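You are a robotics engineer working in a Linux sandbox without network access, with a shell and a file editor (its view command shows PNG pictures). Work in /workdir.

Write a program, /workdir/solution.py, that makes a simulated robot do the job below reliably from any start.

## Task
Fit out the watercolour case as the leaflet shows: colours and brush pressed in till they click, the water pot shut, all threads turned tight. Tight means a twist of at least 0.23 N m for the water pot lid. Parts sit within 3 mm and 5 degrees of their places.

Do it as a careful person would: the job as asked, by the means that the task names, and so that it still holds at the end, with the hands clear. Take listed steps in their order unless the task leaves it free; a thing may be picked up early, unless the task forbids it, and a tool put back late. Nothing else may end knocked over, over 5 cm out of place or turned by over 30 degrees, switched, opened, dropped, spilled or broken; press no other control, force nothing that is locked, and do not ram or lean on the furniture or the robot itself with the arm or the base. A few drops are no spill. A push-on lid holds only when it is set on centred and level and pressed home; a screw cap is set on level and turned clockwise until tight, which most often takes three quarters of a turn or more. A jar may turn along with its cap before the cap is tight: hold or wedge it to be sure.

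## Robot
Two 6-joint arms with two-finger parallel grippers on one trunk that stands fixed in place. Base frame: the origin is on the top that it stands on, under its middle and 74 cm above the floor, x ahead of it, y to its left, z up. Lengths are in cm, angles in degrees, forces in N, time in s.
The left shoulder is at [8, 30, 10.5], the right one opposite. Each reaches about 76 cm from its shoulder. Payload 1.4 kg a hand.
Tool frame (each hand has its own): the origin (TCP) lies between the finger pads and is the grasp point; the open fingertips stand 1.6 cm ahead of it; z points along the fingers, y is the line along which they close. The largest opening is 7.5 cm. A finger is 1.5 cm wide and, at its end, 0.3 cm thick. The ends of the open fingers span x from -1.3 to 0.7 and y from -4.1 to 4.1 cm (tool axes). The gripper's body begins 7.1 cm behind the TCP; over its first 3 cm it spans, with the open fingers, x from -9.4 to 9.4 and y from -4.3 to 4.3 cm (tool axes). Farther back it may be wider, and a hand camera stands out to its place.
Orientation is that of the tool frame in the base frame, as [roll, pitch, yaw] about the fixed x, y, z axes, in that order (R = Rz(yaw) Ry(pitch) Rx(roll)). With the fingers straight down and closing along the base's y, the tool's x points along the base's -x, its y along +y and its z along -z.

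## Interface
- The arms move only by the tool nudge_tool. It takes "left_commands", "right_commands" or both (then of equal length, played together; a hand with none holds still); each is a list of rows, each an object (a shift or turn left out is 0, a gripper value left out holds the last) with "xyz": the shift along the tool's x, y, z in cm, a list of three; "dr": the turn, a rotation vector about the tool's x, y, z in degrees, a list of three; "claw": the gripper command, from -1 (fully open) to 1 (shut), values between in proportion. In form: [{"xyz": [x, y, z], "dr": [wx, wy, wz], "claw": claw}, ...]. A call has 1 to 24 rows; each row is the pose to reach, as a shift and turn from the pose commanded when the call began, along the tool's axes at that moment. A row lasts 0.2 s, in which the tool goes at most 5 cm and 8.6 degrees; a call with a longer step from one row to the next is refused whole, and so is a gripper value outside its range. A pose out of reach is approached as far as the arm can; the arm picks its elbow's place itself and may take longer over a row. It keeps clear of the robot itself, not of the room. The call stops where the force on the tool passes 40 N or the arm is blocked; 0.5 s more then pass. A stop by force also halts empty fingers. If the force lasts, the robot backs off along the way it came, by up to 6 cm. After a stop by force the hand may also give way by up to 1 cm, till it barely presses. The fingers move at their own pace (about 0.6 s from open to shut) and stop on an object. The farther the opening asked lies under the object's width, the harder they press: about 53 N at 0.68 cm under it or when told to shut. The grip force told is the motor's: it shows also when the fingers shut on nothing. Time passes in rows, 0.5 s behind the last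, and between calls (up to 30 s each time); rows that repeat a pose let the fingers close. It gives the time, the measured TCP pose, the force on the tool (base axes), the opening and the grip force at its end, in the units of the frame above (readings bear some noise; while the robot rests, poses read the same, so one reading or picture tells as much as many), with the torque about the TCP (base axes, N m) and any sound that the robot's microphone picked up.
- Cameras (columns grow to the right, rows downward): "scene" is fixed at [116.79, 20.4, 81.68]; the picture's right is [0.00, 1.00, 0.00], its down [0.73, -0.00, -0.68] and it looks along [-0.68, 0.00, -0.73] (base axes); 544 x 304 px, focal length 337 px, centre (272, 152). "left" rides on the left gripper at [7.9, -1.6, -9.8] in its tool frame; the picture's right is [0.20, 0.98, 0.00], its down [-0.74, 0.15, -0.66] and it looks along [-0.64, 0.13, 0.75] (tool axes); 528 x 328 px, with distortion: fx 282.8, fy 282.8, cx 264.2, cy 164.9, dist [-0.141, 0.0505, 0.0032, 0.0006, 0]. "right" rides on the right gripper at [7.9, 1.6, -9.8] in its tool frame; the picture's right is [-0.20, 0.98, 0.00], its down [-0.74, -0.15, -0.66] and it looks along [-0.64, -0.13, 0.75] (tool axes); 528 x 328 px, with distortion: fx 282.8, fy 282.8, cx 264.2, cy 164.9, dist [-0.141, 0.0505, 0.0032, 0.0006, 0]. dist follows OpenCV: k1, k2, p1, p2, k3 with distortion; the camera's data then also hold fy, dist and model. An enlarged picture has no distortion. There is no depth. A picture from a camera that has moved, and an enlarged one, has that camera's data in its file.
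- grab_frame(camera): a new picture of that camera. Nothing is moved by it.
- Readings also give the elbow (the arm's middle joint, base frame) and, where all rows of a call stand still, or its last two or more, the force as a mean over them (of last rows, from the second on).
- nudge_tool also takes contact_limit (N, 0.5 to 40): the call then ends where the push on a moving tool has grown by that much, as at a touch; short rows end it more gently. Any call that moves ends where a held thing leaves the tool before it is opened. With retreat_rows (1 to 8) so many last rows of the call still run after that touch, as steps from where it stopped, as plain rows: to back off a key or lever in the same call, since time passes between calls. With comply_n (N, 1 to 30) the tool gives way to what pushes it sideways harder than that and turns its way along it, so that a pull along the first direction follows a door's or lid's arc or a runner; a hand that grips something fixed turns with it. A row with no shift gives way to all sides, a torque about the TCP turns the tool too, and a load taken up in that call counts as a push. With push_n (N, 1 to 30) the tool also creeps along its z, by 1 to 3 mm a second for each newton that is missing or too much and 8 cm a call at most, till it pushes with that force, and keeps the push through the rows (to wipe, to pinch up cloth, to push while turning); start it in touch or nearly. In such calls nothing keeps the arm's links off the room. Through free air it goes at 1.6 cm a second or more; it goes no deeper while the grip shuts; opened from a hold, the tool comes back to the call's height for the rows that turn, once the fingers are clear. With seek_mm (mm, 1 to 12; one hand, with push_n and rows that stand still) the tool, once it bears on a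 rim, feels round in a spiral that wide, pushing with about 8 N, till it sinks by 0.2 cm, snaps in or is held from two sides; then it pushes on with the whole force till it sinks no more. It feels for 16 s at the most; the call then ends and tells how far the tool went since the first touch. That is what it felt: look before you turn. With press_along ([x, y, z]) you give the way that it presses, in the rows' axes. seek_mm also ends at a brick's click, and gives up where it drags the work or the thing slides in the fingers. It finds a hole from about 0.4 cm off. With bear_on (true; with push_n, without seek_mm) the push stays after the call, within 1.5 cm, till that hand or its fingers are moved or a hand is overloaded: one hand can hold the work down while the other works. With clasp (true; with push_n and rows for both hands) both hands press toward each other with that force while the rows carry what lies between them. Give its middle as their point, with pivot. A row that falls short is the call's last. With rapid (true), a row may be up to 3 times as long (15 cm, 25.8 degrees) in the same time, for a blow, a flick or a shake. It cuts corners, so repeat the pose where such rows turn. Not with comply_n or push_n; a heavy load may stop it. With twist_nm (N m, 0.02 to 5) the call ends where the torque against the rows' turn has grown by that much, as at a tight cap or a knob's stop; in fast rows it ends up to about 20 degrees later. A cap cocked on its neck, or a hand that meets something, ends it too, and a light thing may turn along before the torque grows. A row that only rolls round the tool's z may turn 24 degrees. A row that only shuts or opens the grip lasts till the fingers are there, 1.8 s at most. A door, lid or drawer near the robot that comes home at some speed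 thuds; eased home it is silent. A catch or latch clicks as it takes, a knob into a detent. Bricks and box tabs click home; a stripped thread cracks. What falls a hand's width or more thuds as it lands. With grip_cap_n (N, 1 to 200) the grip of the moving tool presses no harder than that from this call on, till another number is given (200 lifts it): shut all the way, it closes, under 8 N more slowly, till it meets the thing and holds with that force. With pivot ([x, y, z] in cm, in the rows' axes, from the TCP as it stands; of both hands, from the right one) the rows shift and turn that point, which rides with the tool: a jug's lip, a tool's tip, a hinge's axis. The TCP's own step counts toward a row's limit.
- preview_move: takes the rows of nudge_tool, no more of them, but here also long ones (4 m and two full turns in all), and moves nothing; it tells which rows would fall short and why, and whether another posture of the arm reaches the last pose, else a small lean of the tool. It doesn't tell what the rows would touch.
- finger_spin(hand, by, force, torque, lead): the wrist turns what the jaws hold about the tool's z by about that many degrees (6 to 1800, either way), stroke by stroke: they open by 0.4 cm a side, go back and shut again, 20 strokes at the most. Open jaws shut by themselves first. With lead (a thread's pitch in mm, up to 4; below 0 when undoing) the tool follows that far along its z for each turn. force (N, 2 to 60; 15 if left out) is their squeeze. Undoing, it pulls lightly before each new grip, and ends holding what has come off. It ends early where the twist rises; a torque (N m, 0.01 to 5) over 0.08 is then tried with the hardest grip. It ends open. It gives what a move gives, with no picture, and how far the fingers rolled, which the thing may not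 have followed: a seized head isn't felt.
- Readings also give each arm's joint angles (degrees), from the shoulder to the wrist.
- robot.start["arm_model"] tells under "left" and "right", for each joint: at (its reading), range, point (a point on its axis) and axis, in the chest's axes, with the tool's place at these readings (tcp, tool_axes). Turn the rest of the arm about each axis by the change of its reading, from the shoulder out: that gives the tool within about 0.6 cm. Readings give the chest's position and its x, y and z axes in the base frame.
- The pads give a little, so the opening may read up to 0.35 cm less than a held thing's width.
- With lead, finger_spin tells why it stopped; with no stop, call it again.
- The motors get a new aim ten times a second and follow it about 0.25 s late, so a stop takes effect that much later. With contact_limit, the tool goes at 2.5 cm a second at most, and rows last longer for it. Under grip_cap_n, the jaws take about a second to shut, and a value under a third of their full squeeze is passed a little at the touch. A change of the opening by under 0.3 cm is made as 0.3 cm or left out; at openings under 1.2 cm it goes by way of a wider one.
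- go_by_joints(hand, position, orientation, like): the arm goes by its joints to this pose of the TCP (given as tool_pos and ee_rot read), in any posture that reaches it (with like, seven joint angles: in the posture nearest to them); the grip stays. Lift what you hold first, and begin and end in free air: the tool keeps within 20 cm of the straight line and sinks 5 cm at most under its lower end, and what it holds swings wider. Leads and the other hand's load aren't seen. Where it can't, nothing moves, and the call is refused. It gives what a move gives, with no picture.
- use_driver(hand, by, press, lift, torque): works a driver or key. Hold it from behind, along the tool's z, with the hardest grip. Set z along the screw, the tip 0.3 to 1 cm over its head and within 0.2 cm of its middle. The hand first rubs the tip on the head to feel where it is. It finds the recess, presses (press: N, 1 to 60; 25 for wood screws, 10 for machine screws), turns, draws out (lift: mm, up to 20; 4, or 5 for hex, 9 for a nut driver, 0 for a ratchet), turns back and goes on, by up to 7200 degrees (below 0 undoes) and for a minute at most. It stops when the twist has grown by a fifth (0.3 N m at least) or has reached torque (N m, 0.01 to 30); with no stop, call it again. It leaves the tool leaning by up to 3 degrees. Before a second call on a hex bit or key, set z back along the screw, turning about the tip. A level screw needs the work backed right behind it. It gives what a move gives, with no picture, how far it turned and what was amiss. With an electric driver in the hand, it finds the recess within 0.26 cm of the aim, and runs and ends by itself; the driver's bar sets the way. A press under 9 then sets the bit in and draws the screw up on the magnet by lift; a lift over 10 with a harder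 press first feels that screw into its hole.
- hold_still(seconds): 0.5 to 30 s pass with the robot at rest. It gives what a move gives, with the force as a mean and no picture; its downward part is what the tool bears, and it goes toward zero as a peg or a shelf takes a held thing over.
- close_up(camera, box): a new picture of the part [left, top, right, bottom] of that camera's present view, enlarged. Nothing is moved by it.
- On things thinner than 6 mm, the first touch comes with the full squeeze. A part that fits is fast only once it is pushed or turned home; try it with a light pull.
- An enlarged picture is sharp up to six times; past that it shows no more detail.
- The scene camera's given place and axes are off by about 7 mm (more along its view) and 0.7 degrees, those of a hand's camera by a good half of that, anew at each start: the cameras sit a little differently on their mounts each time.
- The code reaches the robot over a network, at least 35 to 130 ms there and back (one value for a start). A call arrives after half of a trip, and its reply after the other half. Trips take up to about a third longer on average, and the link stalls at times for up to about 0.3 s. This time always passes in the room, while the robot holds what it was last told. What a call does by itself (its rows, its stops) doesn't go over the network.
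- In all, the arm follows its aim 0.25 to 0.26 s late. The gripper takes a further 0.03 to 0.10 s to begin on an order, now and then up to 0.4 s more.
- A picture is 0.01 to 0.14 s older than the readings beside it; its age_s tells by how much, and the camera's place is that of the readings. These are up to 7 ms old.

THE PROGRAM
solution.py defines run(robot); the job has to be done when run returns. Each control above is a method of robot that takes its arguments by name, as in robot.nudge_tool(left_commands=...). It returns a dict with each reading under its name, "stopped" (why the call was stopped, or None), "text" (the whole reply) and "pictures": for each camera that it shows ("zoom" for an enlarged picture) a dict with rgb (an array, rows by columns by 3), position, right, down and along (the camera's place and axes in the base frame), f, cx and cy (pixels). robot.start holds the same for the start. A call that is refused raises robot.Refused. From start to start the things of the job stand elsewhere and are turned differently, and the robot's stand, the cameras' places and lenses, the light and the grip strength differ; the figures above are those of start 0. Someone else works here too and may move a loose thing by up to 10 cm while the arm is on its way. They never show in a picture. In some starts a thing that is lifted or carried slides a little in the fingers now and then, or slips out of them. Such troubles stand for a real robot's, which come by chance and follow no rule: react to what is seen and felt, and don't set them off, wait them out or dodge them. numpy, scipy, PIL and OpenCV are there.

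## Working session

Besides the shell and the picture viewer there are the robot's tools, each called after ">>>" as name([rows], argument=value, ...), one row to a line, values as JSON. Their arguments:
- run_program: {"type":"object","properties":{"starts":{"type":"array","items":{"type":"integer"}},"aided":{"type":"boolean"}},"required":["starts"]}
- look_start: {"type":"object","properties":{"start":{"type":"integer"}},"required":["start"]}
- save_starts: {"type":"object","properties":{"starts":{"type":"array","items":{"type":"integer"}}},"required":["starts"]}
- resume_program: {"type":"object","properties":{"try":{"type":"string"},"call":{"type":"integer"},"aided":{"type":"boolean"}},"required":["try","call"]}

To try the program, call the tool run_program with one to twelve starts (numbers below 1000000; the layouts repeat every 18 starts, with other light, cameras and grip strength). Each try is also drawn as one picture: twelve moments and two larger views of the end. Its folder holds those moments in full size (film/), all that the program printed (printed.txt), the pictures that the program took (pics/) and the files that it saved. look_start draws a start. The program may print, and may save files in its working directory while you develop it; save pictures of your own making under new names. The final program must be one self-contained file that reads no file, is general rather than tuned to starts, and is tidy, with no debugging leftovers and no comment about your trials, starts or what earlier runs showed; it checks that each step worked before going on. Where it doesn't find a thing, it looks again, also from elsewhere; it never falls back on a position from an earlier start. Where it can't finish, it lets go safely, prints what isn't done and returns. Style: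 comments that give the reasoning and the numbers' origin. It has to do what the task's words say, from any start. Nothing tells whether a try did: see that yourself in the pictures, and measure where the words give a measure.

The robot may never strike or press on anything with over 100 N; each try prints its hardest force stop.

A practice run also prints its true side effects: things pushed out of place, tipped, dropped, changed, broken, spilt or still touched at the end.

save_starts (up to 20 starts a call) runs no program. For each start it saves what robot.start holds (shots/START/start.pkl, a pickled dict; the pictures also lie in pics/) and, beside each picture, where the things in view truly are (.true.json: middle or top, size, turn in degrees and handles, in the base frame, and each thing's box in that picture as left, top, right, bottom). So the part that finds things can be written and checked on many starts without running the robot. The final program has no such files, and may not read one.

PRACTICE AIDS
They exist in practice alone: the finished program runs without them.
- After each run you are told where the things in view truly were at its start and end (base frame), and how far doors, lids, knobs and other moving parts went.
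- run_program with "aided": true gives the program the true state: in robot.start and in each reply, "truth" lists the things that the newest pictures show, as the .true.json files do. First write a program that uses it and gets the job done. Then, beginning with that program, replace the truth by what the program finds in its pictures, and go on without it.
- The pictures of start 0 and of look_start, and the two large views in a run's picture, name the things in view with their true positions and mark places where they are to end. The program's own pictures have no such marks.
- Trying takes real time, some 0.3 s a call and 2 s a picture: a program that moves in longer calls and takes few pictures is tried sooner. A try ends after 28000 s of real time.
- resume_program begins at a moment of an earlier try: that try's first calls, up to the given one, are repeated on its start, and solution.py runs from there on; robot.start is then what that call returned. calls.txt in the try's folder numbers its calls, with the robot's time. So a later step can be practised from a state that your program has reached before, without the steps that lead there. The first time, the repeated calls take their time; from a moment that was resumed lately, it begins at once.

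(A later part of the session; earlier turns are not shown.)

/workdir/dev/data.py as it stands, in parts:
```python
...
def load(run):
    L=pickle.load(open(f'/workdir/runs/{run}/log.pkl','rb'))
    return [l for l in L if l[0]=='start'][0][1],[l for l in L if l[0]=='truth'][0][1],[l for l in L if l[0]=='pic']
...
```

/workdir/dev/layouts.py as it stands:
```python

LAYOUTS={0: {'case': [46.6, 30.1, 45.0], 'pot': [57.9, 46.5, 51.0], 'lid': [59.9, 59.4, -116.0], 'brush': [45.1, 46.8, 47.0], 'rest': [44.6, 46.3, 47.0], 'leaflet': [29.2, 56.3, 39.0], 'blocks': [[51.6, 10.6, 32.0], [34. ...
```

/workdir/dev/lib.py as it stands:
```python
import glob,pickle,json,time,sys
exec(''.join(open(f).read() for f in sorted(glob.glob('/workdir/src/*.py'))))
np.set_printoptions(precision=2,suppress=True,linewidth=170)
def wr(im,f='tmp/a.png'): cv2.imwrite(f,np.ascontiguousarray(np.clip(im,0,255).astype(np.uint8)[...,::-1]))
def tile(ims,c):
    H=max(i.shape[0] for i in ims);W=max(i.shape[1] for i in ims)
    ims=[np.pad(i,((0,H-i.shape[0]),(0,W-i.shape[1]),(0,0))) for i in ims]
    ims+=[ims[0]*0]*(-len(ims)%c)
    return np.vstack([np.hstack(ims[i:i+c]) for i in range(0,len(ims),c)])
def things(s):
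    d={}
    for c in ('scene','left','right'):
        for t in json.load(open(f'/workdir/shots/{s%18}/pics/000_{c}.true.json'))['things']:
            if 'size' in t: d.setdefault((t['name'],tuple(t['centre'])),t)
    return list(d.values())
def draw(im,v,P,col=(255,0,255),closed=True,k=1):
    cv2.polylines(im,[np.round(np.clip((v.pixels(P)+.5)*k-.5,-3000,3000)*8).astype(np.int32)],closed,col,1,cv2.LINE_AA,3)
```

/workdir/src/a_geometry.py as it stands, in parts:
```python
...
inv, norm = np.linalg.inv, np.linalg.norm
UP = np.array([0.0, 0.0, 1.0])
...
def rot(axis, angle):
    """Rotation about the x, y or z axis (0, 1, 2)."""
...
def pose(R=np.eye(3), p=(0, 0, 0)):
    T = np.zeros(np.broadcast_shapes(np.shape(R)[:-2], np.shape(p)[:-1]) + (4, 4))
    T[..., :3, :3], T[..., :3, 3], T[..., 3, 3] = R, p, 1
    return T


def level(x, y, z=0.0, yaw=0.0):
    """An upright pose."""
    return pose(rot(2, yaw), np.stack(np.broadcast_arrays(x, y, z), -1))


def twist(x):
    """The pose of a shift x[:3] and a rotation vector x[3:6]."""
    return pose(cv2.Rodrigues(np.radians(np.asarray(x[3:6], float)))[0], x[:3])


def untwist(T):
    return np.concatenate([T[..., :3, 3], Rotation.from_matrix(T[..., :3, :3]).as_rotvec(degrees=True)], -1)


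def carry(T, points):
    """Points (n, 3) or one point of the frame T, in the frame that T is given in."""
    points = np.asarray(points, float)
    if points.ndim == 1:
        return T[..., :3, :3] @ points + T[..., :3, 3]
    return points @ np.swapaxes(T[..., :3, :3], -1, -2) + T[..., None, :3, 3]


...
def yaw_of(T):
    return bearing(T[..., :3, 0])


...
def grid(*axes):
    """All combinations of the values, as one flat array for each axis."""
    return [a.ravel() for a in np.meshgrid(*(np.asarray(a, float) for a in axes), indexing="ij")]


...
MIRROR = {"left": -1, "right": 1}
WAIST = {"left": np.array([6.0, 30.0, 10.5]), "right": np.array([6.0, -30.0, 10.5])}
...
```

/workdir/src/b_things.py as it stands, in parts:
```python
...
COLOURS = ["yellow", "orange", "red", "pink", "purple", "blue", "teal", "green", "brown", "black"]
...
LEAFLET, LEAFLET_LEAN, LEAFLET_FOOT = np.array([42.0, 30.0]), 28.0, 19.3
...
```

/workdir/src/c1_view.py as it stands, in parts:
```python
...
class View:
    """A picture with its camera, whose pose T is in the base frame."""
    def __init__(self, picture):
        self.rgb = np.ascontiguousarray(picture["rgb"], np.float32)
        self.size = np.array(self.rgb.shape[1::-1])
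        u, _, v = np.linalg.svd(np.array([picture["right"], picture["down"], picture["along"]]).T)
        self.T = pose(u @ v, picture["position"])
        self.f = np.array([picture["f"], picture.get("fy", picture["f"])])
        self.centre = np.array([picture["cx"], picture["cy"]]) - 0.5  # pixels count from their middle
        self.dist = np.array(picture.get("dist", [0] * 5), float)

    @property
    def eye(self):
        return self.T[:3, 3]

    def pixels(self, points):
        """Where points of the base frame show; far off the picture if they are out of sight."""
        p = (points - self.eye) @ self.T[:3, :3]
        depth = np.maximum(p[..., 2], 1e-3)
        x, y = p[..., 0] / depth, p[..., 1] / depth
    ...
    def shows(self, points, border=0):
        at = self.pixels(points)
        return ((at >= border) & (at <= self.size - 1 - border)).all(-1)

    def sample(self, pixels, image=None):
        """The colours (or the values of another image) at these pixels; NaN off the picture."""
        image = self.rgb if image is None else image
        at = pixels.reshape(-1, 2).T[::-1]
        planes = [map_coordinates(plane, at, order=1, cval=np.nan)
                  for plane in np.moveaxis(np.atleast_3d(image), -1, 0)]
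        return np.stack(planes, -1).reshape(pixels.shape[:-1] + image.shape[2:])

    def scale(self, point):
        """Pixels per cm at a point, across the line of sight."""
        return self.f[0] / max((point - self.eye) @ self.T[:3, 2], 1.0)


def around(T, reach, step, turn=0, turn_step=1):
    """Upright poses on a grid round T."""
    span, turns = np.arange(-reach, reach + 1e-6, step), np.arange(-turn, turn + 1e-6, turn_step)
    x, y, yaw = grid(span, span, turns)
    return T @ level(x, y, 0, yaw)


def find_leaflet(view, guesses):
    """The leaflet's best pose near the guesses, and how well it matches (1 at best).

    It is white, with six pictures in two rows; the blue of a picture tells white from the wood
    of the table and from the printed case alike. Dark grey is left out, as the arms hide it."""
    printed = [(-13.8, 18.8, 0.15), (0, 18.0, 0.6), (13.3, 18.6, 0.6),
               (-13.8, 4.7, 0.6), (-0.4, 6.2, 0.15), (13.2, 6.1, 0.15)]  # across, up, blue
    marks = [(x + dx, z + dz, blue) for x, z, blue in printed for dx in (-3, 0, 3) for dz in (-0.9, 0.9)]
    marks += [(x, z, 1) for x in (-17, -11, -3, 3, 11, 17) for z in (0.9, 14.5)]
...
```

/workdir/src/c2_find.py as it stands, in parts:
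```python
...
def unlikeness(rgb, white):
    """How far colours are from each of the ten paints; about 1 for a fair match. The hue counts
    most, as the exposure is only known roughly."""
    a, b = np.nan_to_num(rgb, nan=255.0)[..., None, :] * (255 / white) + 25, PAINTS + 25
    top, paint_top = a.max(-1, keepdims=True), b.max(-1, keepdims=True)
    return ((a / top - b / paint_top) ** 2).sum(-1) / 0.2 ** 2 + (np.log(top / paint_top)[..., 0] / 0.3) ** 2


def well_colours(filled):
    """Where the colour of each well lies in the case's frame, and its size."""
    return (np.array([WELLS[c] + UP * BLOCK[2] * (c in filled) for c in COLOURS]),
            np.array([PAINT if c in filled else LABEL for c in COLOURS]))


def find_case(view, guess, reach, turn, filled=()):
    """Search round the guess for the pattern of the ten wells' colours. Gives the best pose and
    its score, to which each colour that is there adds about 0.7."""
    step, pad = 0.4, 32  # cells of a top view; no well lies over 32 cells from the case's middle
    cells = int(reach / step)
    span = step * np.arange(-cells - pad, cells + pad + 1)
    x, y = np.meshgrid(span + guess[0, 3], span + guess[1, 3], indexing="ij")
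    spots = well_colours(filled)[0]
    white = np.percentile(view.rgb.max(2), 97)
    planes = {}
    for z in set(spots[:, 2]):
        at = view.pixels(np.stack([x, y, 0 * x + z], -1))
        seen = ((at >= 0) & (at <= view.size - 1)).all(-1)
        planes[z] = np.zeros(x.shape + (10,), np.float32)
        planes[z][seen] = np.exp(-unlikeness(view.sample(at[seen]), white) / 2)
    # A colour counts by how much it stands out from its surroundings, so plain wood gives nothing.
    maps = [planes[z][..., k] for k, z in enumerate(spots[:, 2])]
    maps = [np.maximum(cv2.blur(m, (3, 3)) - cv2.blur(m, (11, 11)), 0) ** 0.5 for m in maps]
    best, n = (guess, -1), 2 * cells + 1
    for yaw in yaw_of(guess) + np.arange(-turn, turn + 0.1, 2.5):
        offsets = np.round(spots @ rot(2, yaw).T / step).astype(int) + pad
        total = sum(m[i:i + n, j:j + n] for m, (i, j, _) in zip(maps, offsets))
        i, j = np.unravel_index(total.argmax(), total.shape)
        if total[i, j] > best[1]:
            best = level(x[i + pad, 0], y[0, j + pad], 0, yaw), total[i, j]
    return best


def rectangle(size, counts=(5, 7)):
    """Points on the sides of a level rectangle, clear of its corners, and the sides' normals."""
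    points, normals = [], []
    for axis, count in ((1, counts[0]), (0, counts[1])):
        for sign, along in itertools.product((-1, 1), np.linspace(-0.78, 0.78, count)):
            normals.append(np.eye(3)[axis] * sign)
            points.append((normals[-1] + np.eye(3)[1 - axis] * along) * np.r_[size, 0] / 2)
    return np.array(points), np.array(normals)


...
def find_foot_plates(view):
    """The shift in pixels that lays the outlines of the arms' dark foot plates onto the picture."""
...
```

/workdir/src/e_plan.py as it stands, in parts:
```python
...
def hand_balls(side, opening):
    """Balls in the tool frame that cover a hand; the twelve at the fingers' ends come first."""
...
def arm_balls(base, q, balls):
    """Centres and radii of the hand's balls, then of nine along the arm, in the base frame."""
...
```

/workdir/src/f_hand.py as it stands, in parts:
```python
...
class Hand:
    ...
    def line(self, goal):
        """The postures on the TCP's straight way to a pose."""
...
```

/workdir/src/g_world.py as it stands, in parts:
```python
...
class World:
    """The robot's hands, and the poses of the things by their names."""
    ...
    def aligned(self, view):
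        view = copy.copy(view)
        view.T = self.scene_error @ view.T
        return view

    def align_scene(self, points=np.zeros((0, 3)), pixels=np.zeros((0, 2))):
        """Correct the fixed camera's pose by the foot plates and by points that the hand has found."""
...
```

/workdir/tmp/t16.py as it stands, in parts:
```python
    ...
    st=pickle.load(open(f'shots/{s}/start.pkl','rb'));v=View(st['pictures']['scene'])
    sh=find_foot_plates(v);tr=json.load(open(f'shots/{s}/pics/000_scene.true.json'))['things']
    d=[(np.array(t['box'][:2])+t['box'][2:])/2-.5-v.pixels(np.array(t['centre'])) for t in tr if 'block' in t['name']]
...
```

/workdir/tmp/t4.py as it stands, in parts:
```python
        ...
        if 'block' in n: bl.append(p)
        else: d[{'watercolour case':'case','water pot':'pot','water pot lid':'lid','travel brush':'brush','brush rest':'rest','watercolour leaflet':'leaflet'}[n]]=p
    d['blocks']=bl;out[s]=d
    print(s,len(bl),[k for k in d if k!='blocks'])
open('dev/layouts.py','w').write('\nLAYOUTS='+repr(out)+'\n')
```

```bash
cd /workdir; cat > tmp/mklay.py <<'E'
from dev.lib import *
L={}
for d in glob.glob('shots/*'):
    s=int(d.split('/')[1]);l=L.setdefault(s%18,{'blocks':[]})
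    for c in ('scene','left','right'):
        T=json.load(open(f'{d}/pics/000_{c}.true.json'))['things']
        b=[[*t['centre'][:2],t['yaw']] for t in T if 'block' in t['name']]
        if len(b)>len(l['blocks']): l['blocks']=b
        for t in T:
            k={'watercolour case':'case','water pot':'pot','water pot lid':'lid','travel brush':'brush','brush rest':'rest','watercolour leaflet':'leaflet'}.get(t['name'])
            if k: l[k]=[*t['centre'][:2],t['yaw']]
print({k:(len(v),len(v['blocks'])) for k,v in sorted(L.items())})
open('dev/layouts.py','w').write('\nLAYOUTS='+repr(dict(sorted(L.items())))+'''
def truth_of(lay):
    P = {k: level(v[0], v[1], 0, v[2]) for k, v in lay.items() if k != 'blocks'}
    for c, v in zip(COLOURS, lay['blocks']): P[c] = level(v[0], v[1], 0, v[2])
    P['brush'] = P['brush'] @ level(-0.65, 0, 1.2)
    if 'leaflet' in P: P['leaflet'] = P['leaflet'] @ level(0, -9.65)
    return P
''')
E
./py tmp/mklay.py
python3 - <<'E'
import re
p='/workdir/src/c2_find.py';s=open(p).read()
old=s[s.index('def find_case'):s.index('def rectangle')]
new='''def find_case(view, guess, reach, turn, filled=()):
    """Search round the guess for the pattern of the ten wells' colours on the brown board. Gives
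    the best pose and its score, to which each colour that is there adds about 0.7."""
    step, pad = 0.4, 36  # cells of a top view; no part of the board lies over 36 cells from its middle
    cells = int(reach / step)
    span = step * np.arange(-cells - pad, cells + pad + 1)
    x, y = np.meshgrid(span + guess[0, 3], span + guess[1, 3], indexing="ij")
    spots = well_colours(filled)[0]
    white = np.percentile(view.rgb.max(2), 97)
    tops = {z: view.sample(view.pixels(np.stack([x, y, 0 * x + z], -1))).astype(np.float32) for z in set(spots[:, 2])}
    planes = {z: np.exp(-unlikeness(top, white) / 2).astype(np.float32) for z, top in tops.items()}
    # A colour counts by how much it stands out from its surroundings, so plain wood gives nothing.
    maps = [planes[z][..., k] for k, z in enumerate(spots[:, 2])]
    maps = [np.maximum(cv2.blur(m, (3, 3)) - cv2.blur(m, (11, 11)), 0) ** 0.5 for m in maps]
    # The bare board adds up to 1.5; its green is 0.6 of its red, that of the table 0.8.
    red, green, blue = np.moveaxis(np.nan_to_num(tops[min(tops)]), -1, 0)
    bare = [(x, y, 0) for x in (-11, -7, 0, 7, 11) for y in (-6, -4)] + [(x, y, 0) for x in (7, 12) for y in (-1, 6.4)]
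    brown = cv2.blur(((green < 0.7 * red) & (green > 0.4 * red) & (blue < 0.8 * green) & (red > 50)).astype(np.float32), (3, 3))
    spots, maps = np.r_[spots, bare], maps + [brown * 1.5 / len(bare)] * len(bare)
    best, n = (guess, -1), 2 * cells + 1
    for yaw in yaw_of(guess) + np.arange(-turn, turn + 0.1, 2.5):
        offsets = np.round(spots @ rot(2, yaw).T / step).astype(int) + pad
        total = sum(m[i:i + n, j:j + n] for m, (i, j, _) in zip(maps, offsets))
        i, j = np.unravel_index(total.argmax(), total.shape)
        if total[i, j] > best[1]:
            best = level(x[i + pad, 0], y[0, j + pad], 0, yaw), total[i, j]
    return best


'''
open(p,'w').write(s.replace(old,new))
E
cat >> dev/lib.py <<'E'
exec(open('/workdir/dev/layouts.py').read())
E
cat > tmp/t18.py <<'E'
from dev.data import *
ims=[]
for s in sorted(int(d.split('/')[1]) for d in glob.glob('shots/*')):
    st=pickle.load(open(f'shots/{s}/start.pkl','rb'));P=truth_of(LAYOUTS[s%18]);o=[]
    v=View(st['pictures']['scene']);T,sc=find_case(v,level(35,0),50,180)
    L,ls=find_leaflet(v,around(T@level(5,24),16,2,30,6))
    e=untwist(inv(P['case'])@T)[[0,1,5]];el=untwist(inv(inv(P['case'])@P['leaflet'])@inv(T)@L)[[0,1,5]]
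    # best false
    v2=View(st['pictures']['scene']);m=np.round(v.pixels(carry(T,[[-15,-9,1],[15,-9,1],[15,9,1],[-15,9,1]]))).astype(np.int32);cv2.fillPoly(v2.rgb,[m],(40,40,40))
    fs=find_case(v2,level(35,0),50,180)[1]
    bad=sc<4.5 or norm(e)>6 or ls<.8 or norm(el[:2])>2.5 or abs(el[2])>5
    if bad or fs>2.8: print(s,s%18,'%.1f/%.1f'%(sc,fs),e.round(),'%.2f'%ls,el.round())
    if bad: ims.append(v.rgb)
wr(tile(ims[:12],3))
E
./py tmp/t18.py
```

```text
{0: (7, 10), 1: (5, 10), 2: (7, 10), 3: (6, 10), 4: (5, 10), 5: (7, 10), 6: (7, 10), 7: (7, 10), 8: (7, 10), 9: (6, 10), 10: (7, 10), 11: (5, 10), 12: (7, 10), 13: (5, 10), 14: (5, 10), 15: (7, 10), 16: (5, 10), 17: (5, 10)}Traceback (most recent call last):
  File "/workdir/tmp/t18.py", line 7, in <module>
    e=untwist(inv(P['case'])@T)[[0,1,5]];el=untwist(inv(inv(P['case'])@P['leaflet'])@inv(T)@L)[[0,1,5]]
                                                                       ~^^^^^^^^^^^
KeyError: 'leaflet'
```

View /workdir/tmp/a.png

```text
The path /workdir/tmp/a.png does not exist. Please provide a valid path.
```

```bash
cd /workdir; cat > tmp/t18.py <<'E'
from dev.data import *
ims=[];R={}
for s in sorted(int(d.split('/')[1]) for d in glob.glob('shots/*')):
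    st=pickle.load(open(f'shots/{s}/start.pkl','rb'));P=truth_of(LAYOUTS[s%18]);o=[]
    v=View(st['pictures']['scene']);T,sc=find_case(v,level(35,0),50,180)
    L,ls=find_leaflet(v,around(T@level(5,24),16,2,30,6))
    e=untwist(inv(P['case'])@T)[[0,1,5]]
    v2=View(st['pictures']['scene']);m=np.round(v.pixels(carry(T,[[-15,-9,1],[15,-9,1],[15,9,1],[-15,9,1]]))).astype(np.int32);cv2.fillPoly(v2.rgb,[m],(40,40,40))
    fs=find_case(v2,level(35,0),50,180)[1]
    R[s]=(P,v,e,sc,fs,inv(T)@L,ls)
for s,(P,v,e,sc,fs,L,ls) in R.items():
    if 'leaflet' not in P:
        m=np.median([untwist(r[5]) for k,r in R.items() if k%18==s%18],0);P['leaflet']=P['case']@twist(m)
        c=P['leaflet']@level(0,9.65);LAYOUTS[s%18]['leaflet']=[round(float(a),1) for a in (*c[:2,3],yaw_of(c))]
    el=untwist(inv(inv(P['case'])@P['leaflet'])@L)[[0,1,5]]
    bad=sc<4.5 or norm(e)>6 or ls<.8 or norm(el[:2])>2.5 or abs(el[2])>5
    if bad or fs>3.3: print(s,s%18,'%.1f/%.1f'%(sc,fs),e.round(),'%.2f'%ls,el.round())
    if bad: ims.append(v.rgb)
wr(tile(ims[:12],3))
t=open('dev/layouts.py').read();open('dev/layouts.py','w').write('\nLAYOUTS='+repr(LAYOUTS)+t[t.index('\ndef truth'):])
print(LAYOUTS[1]['leaflet'])
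E
./py tmp/t18.py
```

```text
7 7 3.5/1.8 [1. 1. 0.] 0.45 [  3. -10.  13.]
8 8 6.4/2.0 [-1.  3.  3.] 0.79 [2. 2. 1.]
9 9 6.5/1.8 [0. 1. 2.] 0.92 [ 3.  0. -1.]
10 10 7.9/2.1 [-0. -1.  0.] 0.91 [3. 1. 3.]
24 6 7.1/2.0 [2. 3. 0.] 0.86 [ 3.  1. -1.]
25 7 4.8/1.9 [-3. -2.  0.] 0.72 [15. -1.  3.]
100 10 8.2/2.1 [-0. -0.  0.] 0.91 [2. 1. 1.]
105 15 8.4/2.0 [1. 2. 2.] 0.93 [ 3.  1. -2.]
115 7 2.4/2.1 [ 3. -1. -2.] 0.70 [ 3.  2. -9.]
116 8 7.5/1.8 [-0. -1. -2.] 0.80 [1. 3. 7.]
120 12 5.7/2.2 [ 2. -0.  3.] 0.71 [ 1.  1. -1.]
133 7 3.2/2.3 [1. 0. 3.] 0.80 [ 3.  0. -1.]
136 10 5.0/2.1 [ 1. -0. -2.] 0.75 [1. 1. 5.]
151 7 8.8/2.0 [-1.  0. -2.] 0.89 [2. 1. 5.]
[69.8, -12.5, -49.0]
```

View /workdir/tmp/a.png

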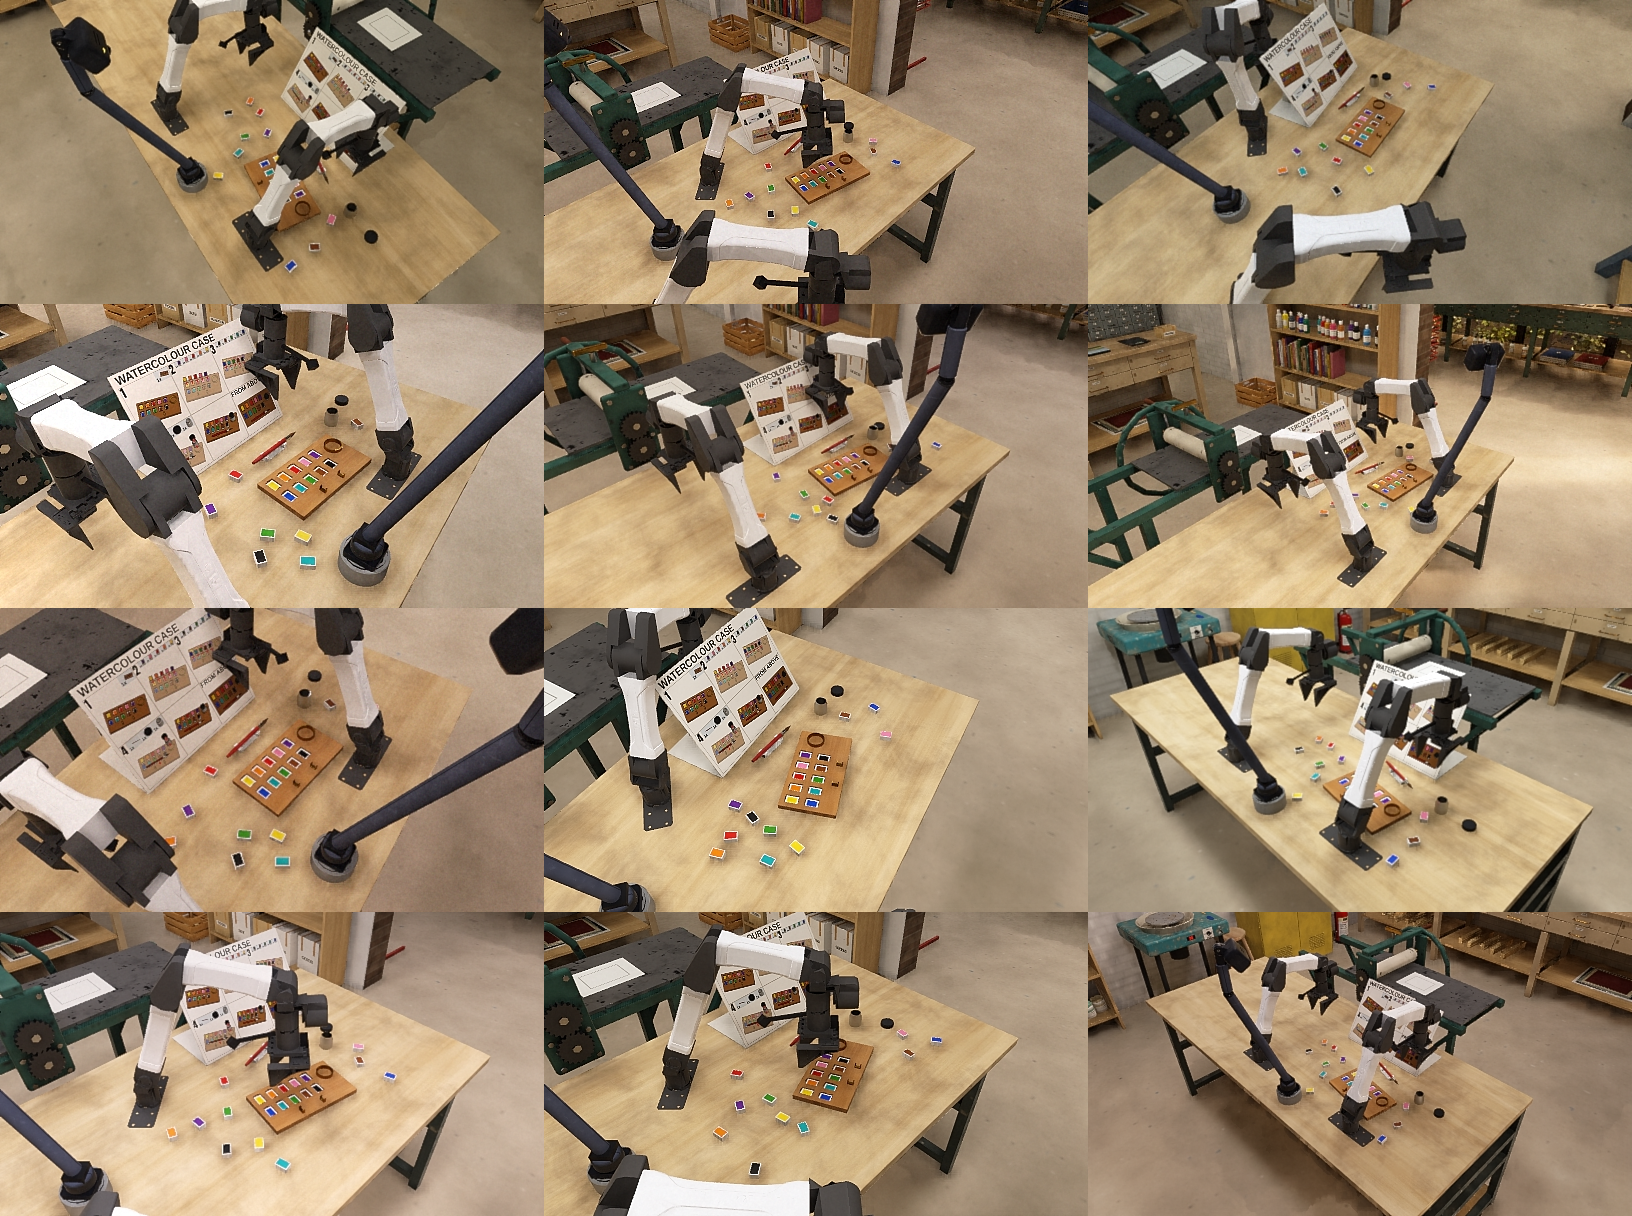

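```bash
cd /workdir; cat > tmp/t19.py <<'E'
from dev.data import *
ims=[]
for s in (105,100):
    st=pickle.load(open(f'shots/{s}/start.pkl','rb'));P=truth_of(LAYOUTS[s%18]);v=View(st['pictures']['scene'])
    tr=json.load(open(f'shots/{s}/pics/000_scene.true.json'))['things']
    d=np.median([(np.array(t['box'][:2])+t['box'][2:])/2-.5-v.pixels(np.array(t['centre'])) for t in tr if 'block' in t['name'] or 'brush' in t['name']],0);v.centre=v.centre+d
    x,z=np.meshgrid(np.arange(-24,24,1/16),np.arange(33,-3,-1/16));p=carry(P['leaflet']@pose(rot(0,-28)),np.c_[x.ravel(),0*x.ravel(),z.ravel()])
    im=np.nan_to_num(v.sample(v.pixels(p))).reshape(*x.shape,3).astype(np.uint8).copy()
    for a in range(-21,22,3): cv2.line(im,((a+24)*16,0),((a+24)*16,999),(0,0,255) if a else (255,0,0),1);cv2.putText(im,str(a),((a+24)*16,12),0,.4,(255,255,0))
    for a in range(0,31,3): cv2.line(im,(0,(33-a)*16),(999,(33-a)*16),(0,0,255),1);cv2.putText(im,str(a),(2,(33-a)*16),0,.4,(255,255,0))
    ims.append(im)
wr(tile(ims,2))
E
./py tmp/t19.py
```

```text
(no output)
```

View /workdir/tmp/a.png

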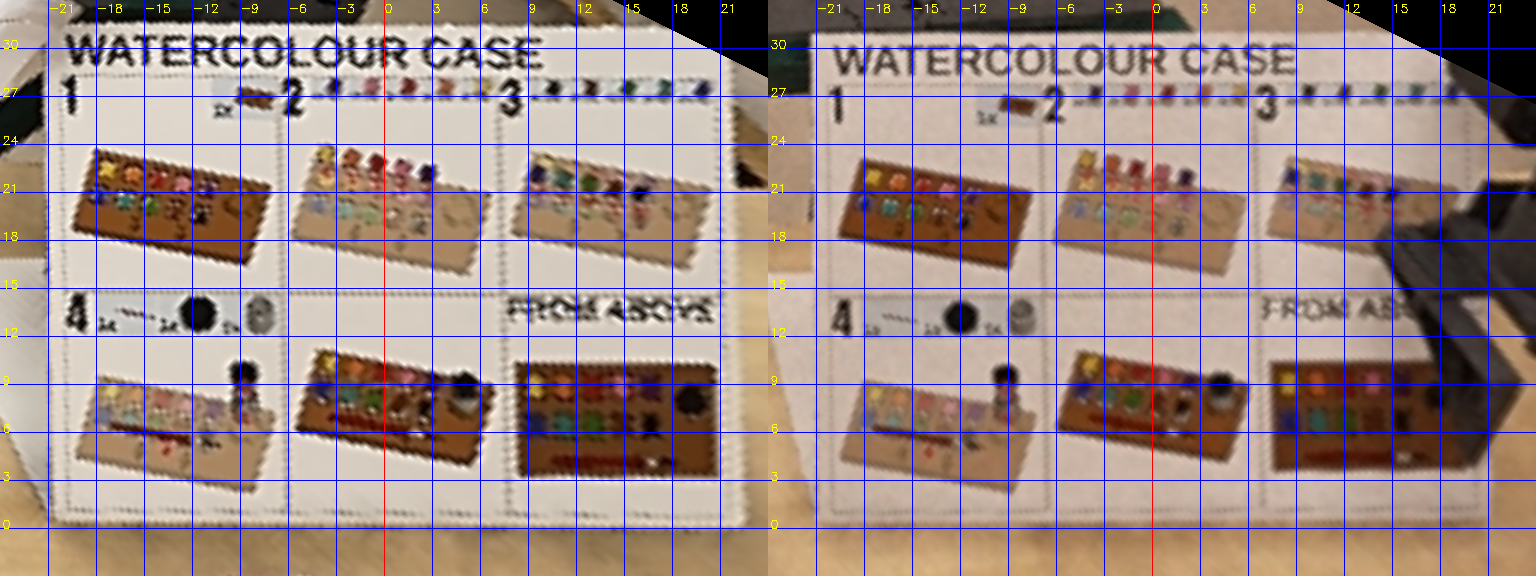

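```bash
cd /workdir; python3 - <<'E'
p='/workdir/src/c1_view.py';s=open(p).read()
old=s[s.index('def find_leaflet'):]
new='''def leaflet_marks():
    """Points of the leaflet's frame, and how blue it is there: white 1, tan 0.55, brown 0.1. It
    carries six pictures and a title; blue tells its white from these and from the table alike."""
    x, z = grid(np.arange(-20, 21, 2), np.arange(-3, 30, 2))
    blue = np.where(z < 0, 0.55, 1.0)
    for across, up, width, height, slant, shade in (
            (-13.6, 19.2, 11, 5.2, -11, 0.1), (0, 18.8, 11, 5.6, -11, 0.55), (13.6, 19.0, 11, 5.2, -11, 0.55),
            (-13.4, 5.2, 11, 5.2, -11, 0.55), (0.1, 6.9, 11, 5.2, -11, 0.1), (13.7, 6.4, 12.6, 7, 0, 0.1),
            (-5.2, 29, 29, 2, 0, 0.65)):
        inside = np.abs(np.c_[x - across, z - up] @ rot(2, slant)[:2, :2]) - [width / 2, height / 2]
        blue += (shade - 1) * np.clip(0.5 - inside.max(1) / 2, 0, 1)
    return np.where(z[:, None] < 0, np.c_[x, z, 0 * x], np.c_[x, 0 * x, z] @ rot(0, -LEAFLET_LEAN).T), blue


def find_leaflet(views, guesses):
    """The leaflet's best pose near the guesses, and how well it matches (1 at best)."""
    points, blue = leaflet_marks()
    middle = carry(guesses[len(guesses) // 2], UP * 12)

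    def plane(view):
        """The view's blue, blurred by 0.7 cm, without the arms and the dark grey fingers and mast."""
        grey = (view.rgb.max(2) < 80) & (np.ptp(view.rgb, axis=2) < 16)
        known = (~grey & ~view.blocked).astype(np.float32)
        total, weight = (cv2.GaussianBlur(a, (0, 0), 0.7 * view.f[0] / norm(middle - view.eye))
                         for a in (view.rgb[..., 2] * known, known))
        return np.where(weight > 0.6, total / np.maximum(weight, 0.6), np.nan)

    def match(poses):
        """The correlation with the marks, weighted by how many of them each view shows."""
        total, counts = 0, 0
        for view, image in zip(views, planes):
            seen = view.sample(view.pixels(carry(poses, points)), image)
            known = ~np.isnan(seen)
            known &= (carry(inv(poses @ pose(rot(0, -LEAFLET_LEAN))), view.eye)[:, 1] < 0)[:, None]
            count, seen = known.sum(1, keepdims=True), np.nan_to_num(seen) * known
            a = (seen - seen.sum(1, keepdims=True) / np.maximum(count, 1)) * known
            b = (blue - (blue * known).sum(1, keepdims=True) / np.maximum(count, 1)) * known
            total += count[:, 0] * (a * b).sum(1) / np.sqrt(((a * a).sum(1) + 2e4) * ((b * b).sum(1) + 0.5))
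            counts += count[:, 0]
        return total / (counts + 40)

    planes = [plane(view) for view in views]
    scores = np.concatenate([match(part) for part in np.array_split(guesses, len(guesses) // 2000 + 1)])
    near = np.concatenate([around(guesses[k], 1.5, 0.5, 6, 2) for k in np.argsort(-scores)[:8]])
    scores = match(near)
    return near[scores.argmax()], scores.max()
'''
s=s.replace(old,new)
s=s.replace('''        self.dist = np.array(picture.get("dist", [0] * 5), float)
''','''        self.dist = np.array(picture.get("dist", [0] * 5), float)
        self.blocked = np.zeros(self.rgb.shape[:2], bool)

    def block(self, centres, radii):
        """Mark the pixels that these balls cover."""
        mask = self.blocked.astype(np.uint8)
        for centre, radius in zip(centres, radii):
            cv2.circle(mask, np.clip(self.pixels(centre), -9999, 9999).astype(int).tolist(), int(radius * self.scale(centre)), 1, -1)
        self.blocked = mask > 0
''')
open(p,'w').write(s)
E
cat > tmp/t18.py <<'E'
from dev.data import *
ims=[];R={}
class Rb: pass
for s in sorted(int(d.split('/')[1]) for d in glob.glob('shots/*')):
    st=pickle.load(open(f'shots/{s}/start.pkl','rb'));P=truth_of(LAYOUTS[s%18]);o=[];rb=Rb();rb.start=st
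    w=World(rb);v=View(st['pictures']['scene'])
    w.plates = v.pixels(np.array(list(WAIST.values())) * [1, 1, 0]) + find_foot_plates(v);w.scene=v;w.align_scene();v=w.aligned(v)
    for h in w.hands.values(): v.block(*arm_balls(h.base,h.q,hand_balls(h.side,7.5)))
    T,sc=find_case(v,level(35,0),50,180);t0=time.time()
    L,ls=find_leaflet([v],around(T@level(5,24),16,2,30,6))
    L2,ls2=find_leaflet([v]+[View(st['pictures'][h]) for h in MIRROR],around(T@level(5,24),16,2,30,6))
    e=untwist(inv(P['case'])@T)[[0,1,5]]
    el,el2=(untwist(inv(P['leaflet'])@l)[[0,1,5]] for l in (L,L2))
    bad=ls<.65 or norm(el[:2])>2.5 or abs(el[2])>5 or norm(el2[:2])>2.5 or abs(el2[2])>5
    if bad: print(s,s%18,'%.1f'%(sc),e.round(),'%.2f'%ls,el.round(),'%.2f'%ls2,el2.round(),'%.1fs'%(time.time()-t0))
    R[s]=np.r_[e,el,el2]
print(np.mean(list(R.values()),0),np.std(list(R.values()),0))
E
./py tmp/t18.py
```

```text
2 2 5.8 [-1.  1.  1.] 0.79 [-1.  2.  0.] 0.75 [-1.  2.  2.] 0.7s
7 7 3.6 [-0. -0.  0.] 0.57 [2. 0. 3.] 0.57 [2. 0. 3.] 0.7s
8 8 6.4 [0. 1. 0.] 0.61 [ 0.  2. -1.] 0.61 [ 0.  2. -1.] 0.6s
18 0 6.3 [-1.  1.  0.] 0.81 [-2.  3. -0.] 0.77 [-2.  3. -0.] 0.7s
25 7 4.8 [-0. -0. -2.] 0.66 [ 3. -1.  9.] 0.59 [ 3. -1.  7.] 0.7s
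110 2 7.0 [0. 1. 1.] 0.60 [1. 1. 2.] 0.52 [1. 2. 4.] 0.6s
115 7 2.4 [-1. -1. -2.] 0.48 [2. 1. 5.] 0.53 [ 2. -0.  7.] 0.6s
116 8 7.5 [0. 1. 3.] 0.63 [ 1.  2. -0.] 0.63 [ 1.  2. -0.] 0.6s
120 12 5.9 [1. 0. 3.] 0.58 [ 1.  2. -0.] 0.58 [ 1.  2. -0.] 0.6s
133 7 3.2 [-1.  0.  0.] 0.59 [2. 0. 1.] 0.55 [2. 0. 1.] 0.6s
150 6 6.5 [-0.  0. -2.] 0.70 [ 2.  2. -3.] 0.52 [ 1.  1. -1.] 0.7s
151 7 8.5 [ 0. -0. -2.] 0.65 [ 4. -1.  3.] 0.59 [ 4. -0.  3.] 0.7s
[-0.05  0.04  0.22 -0.13  0.43  0.24 -0.12  0.33  0.47] [0.44 0.43 1.36 1.29 0.81 1.8  1.23 0.83 1.75]
```

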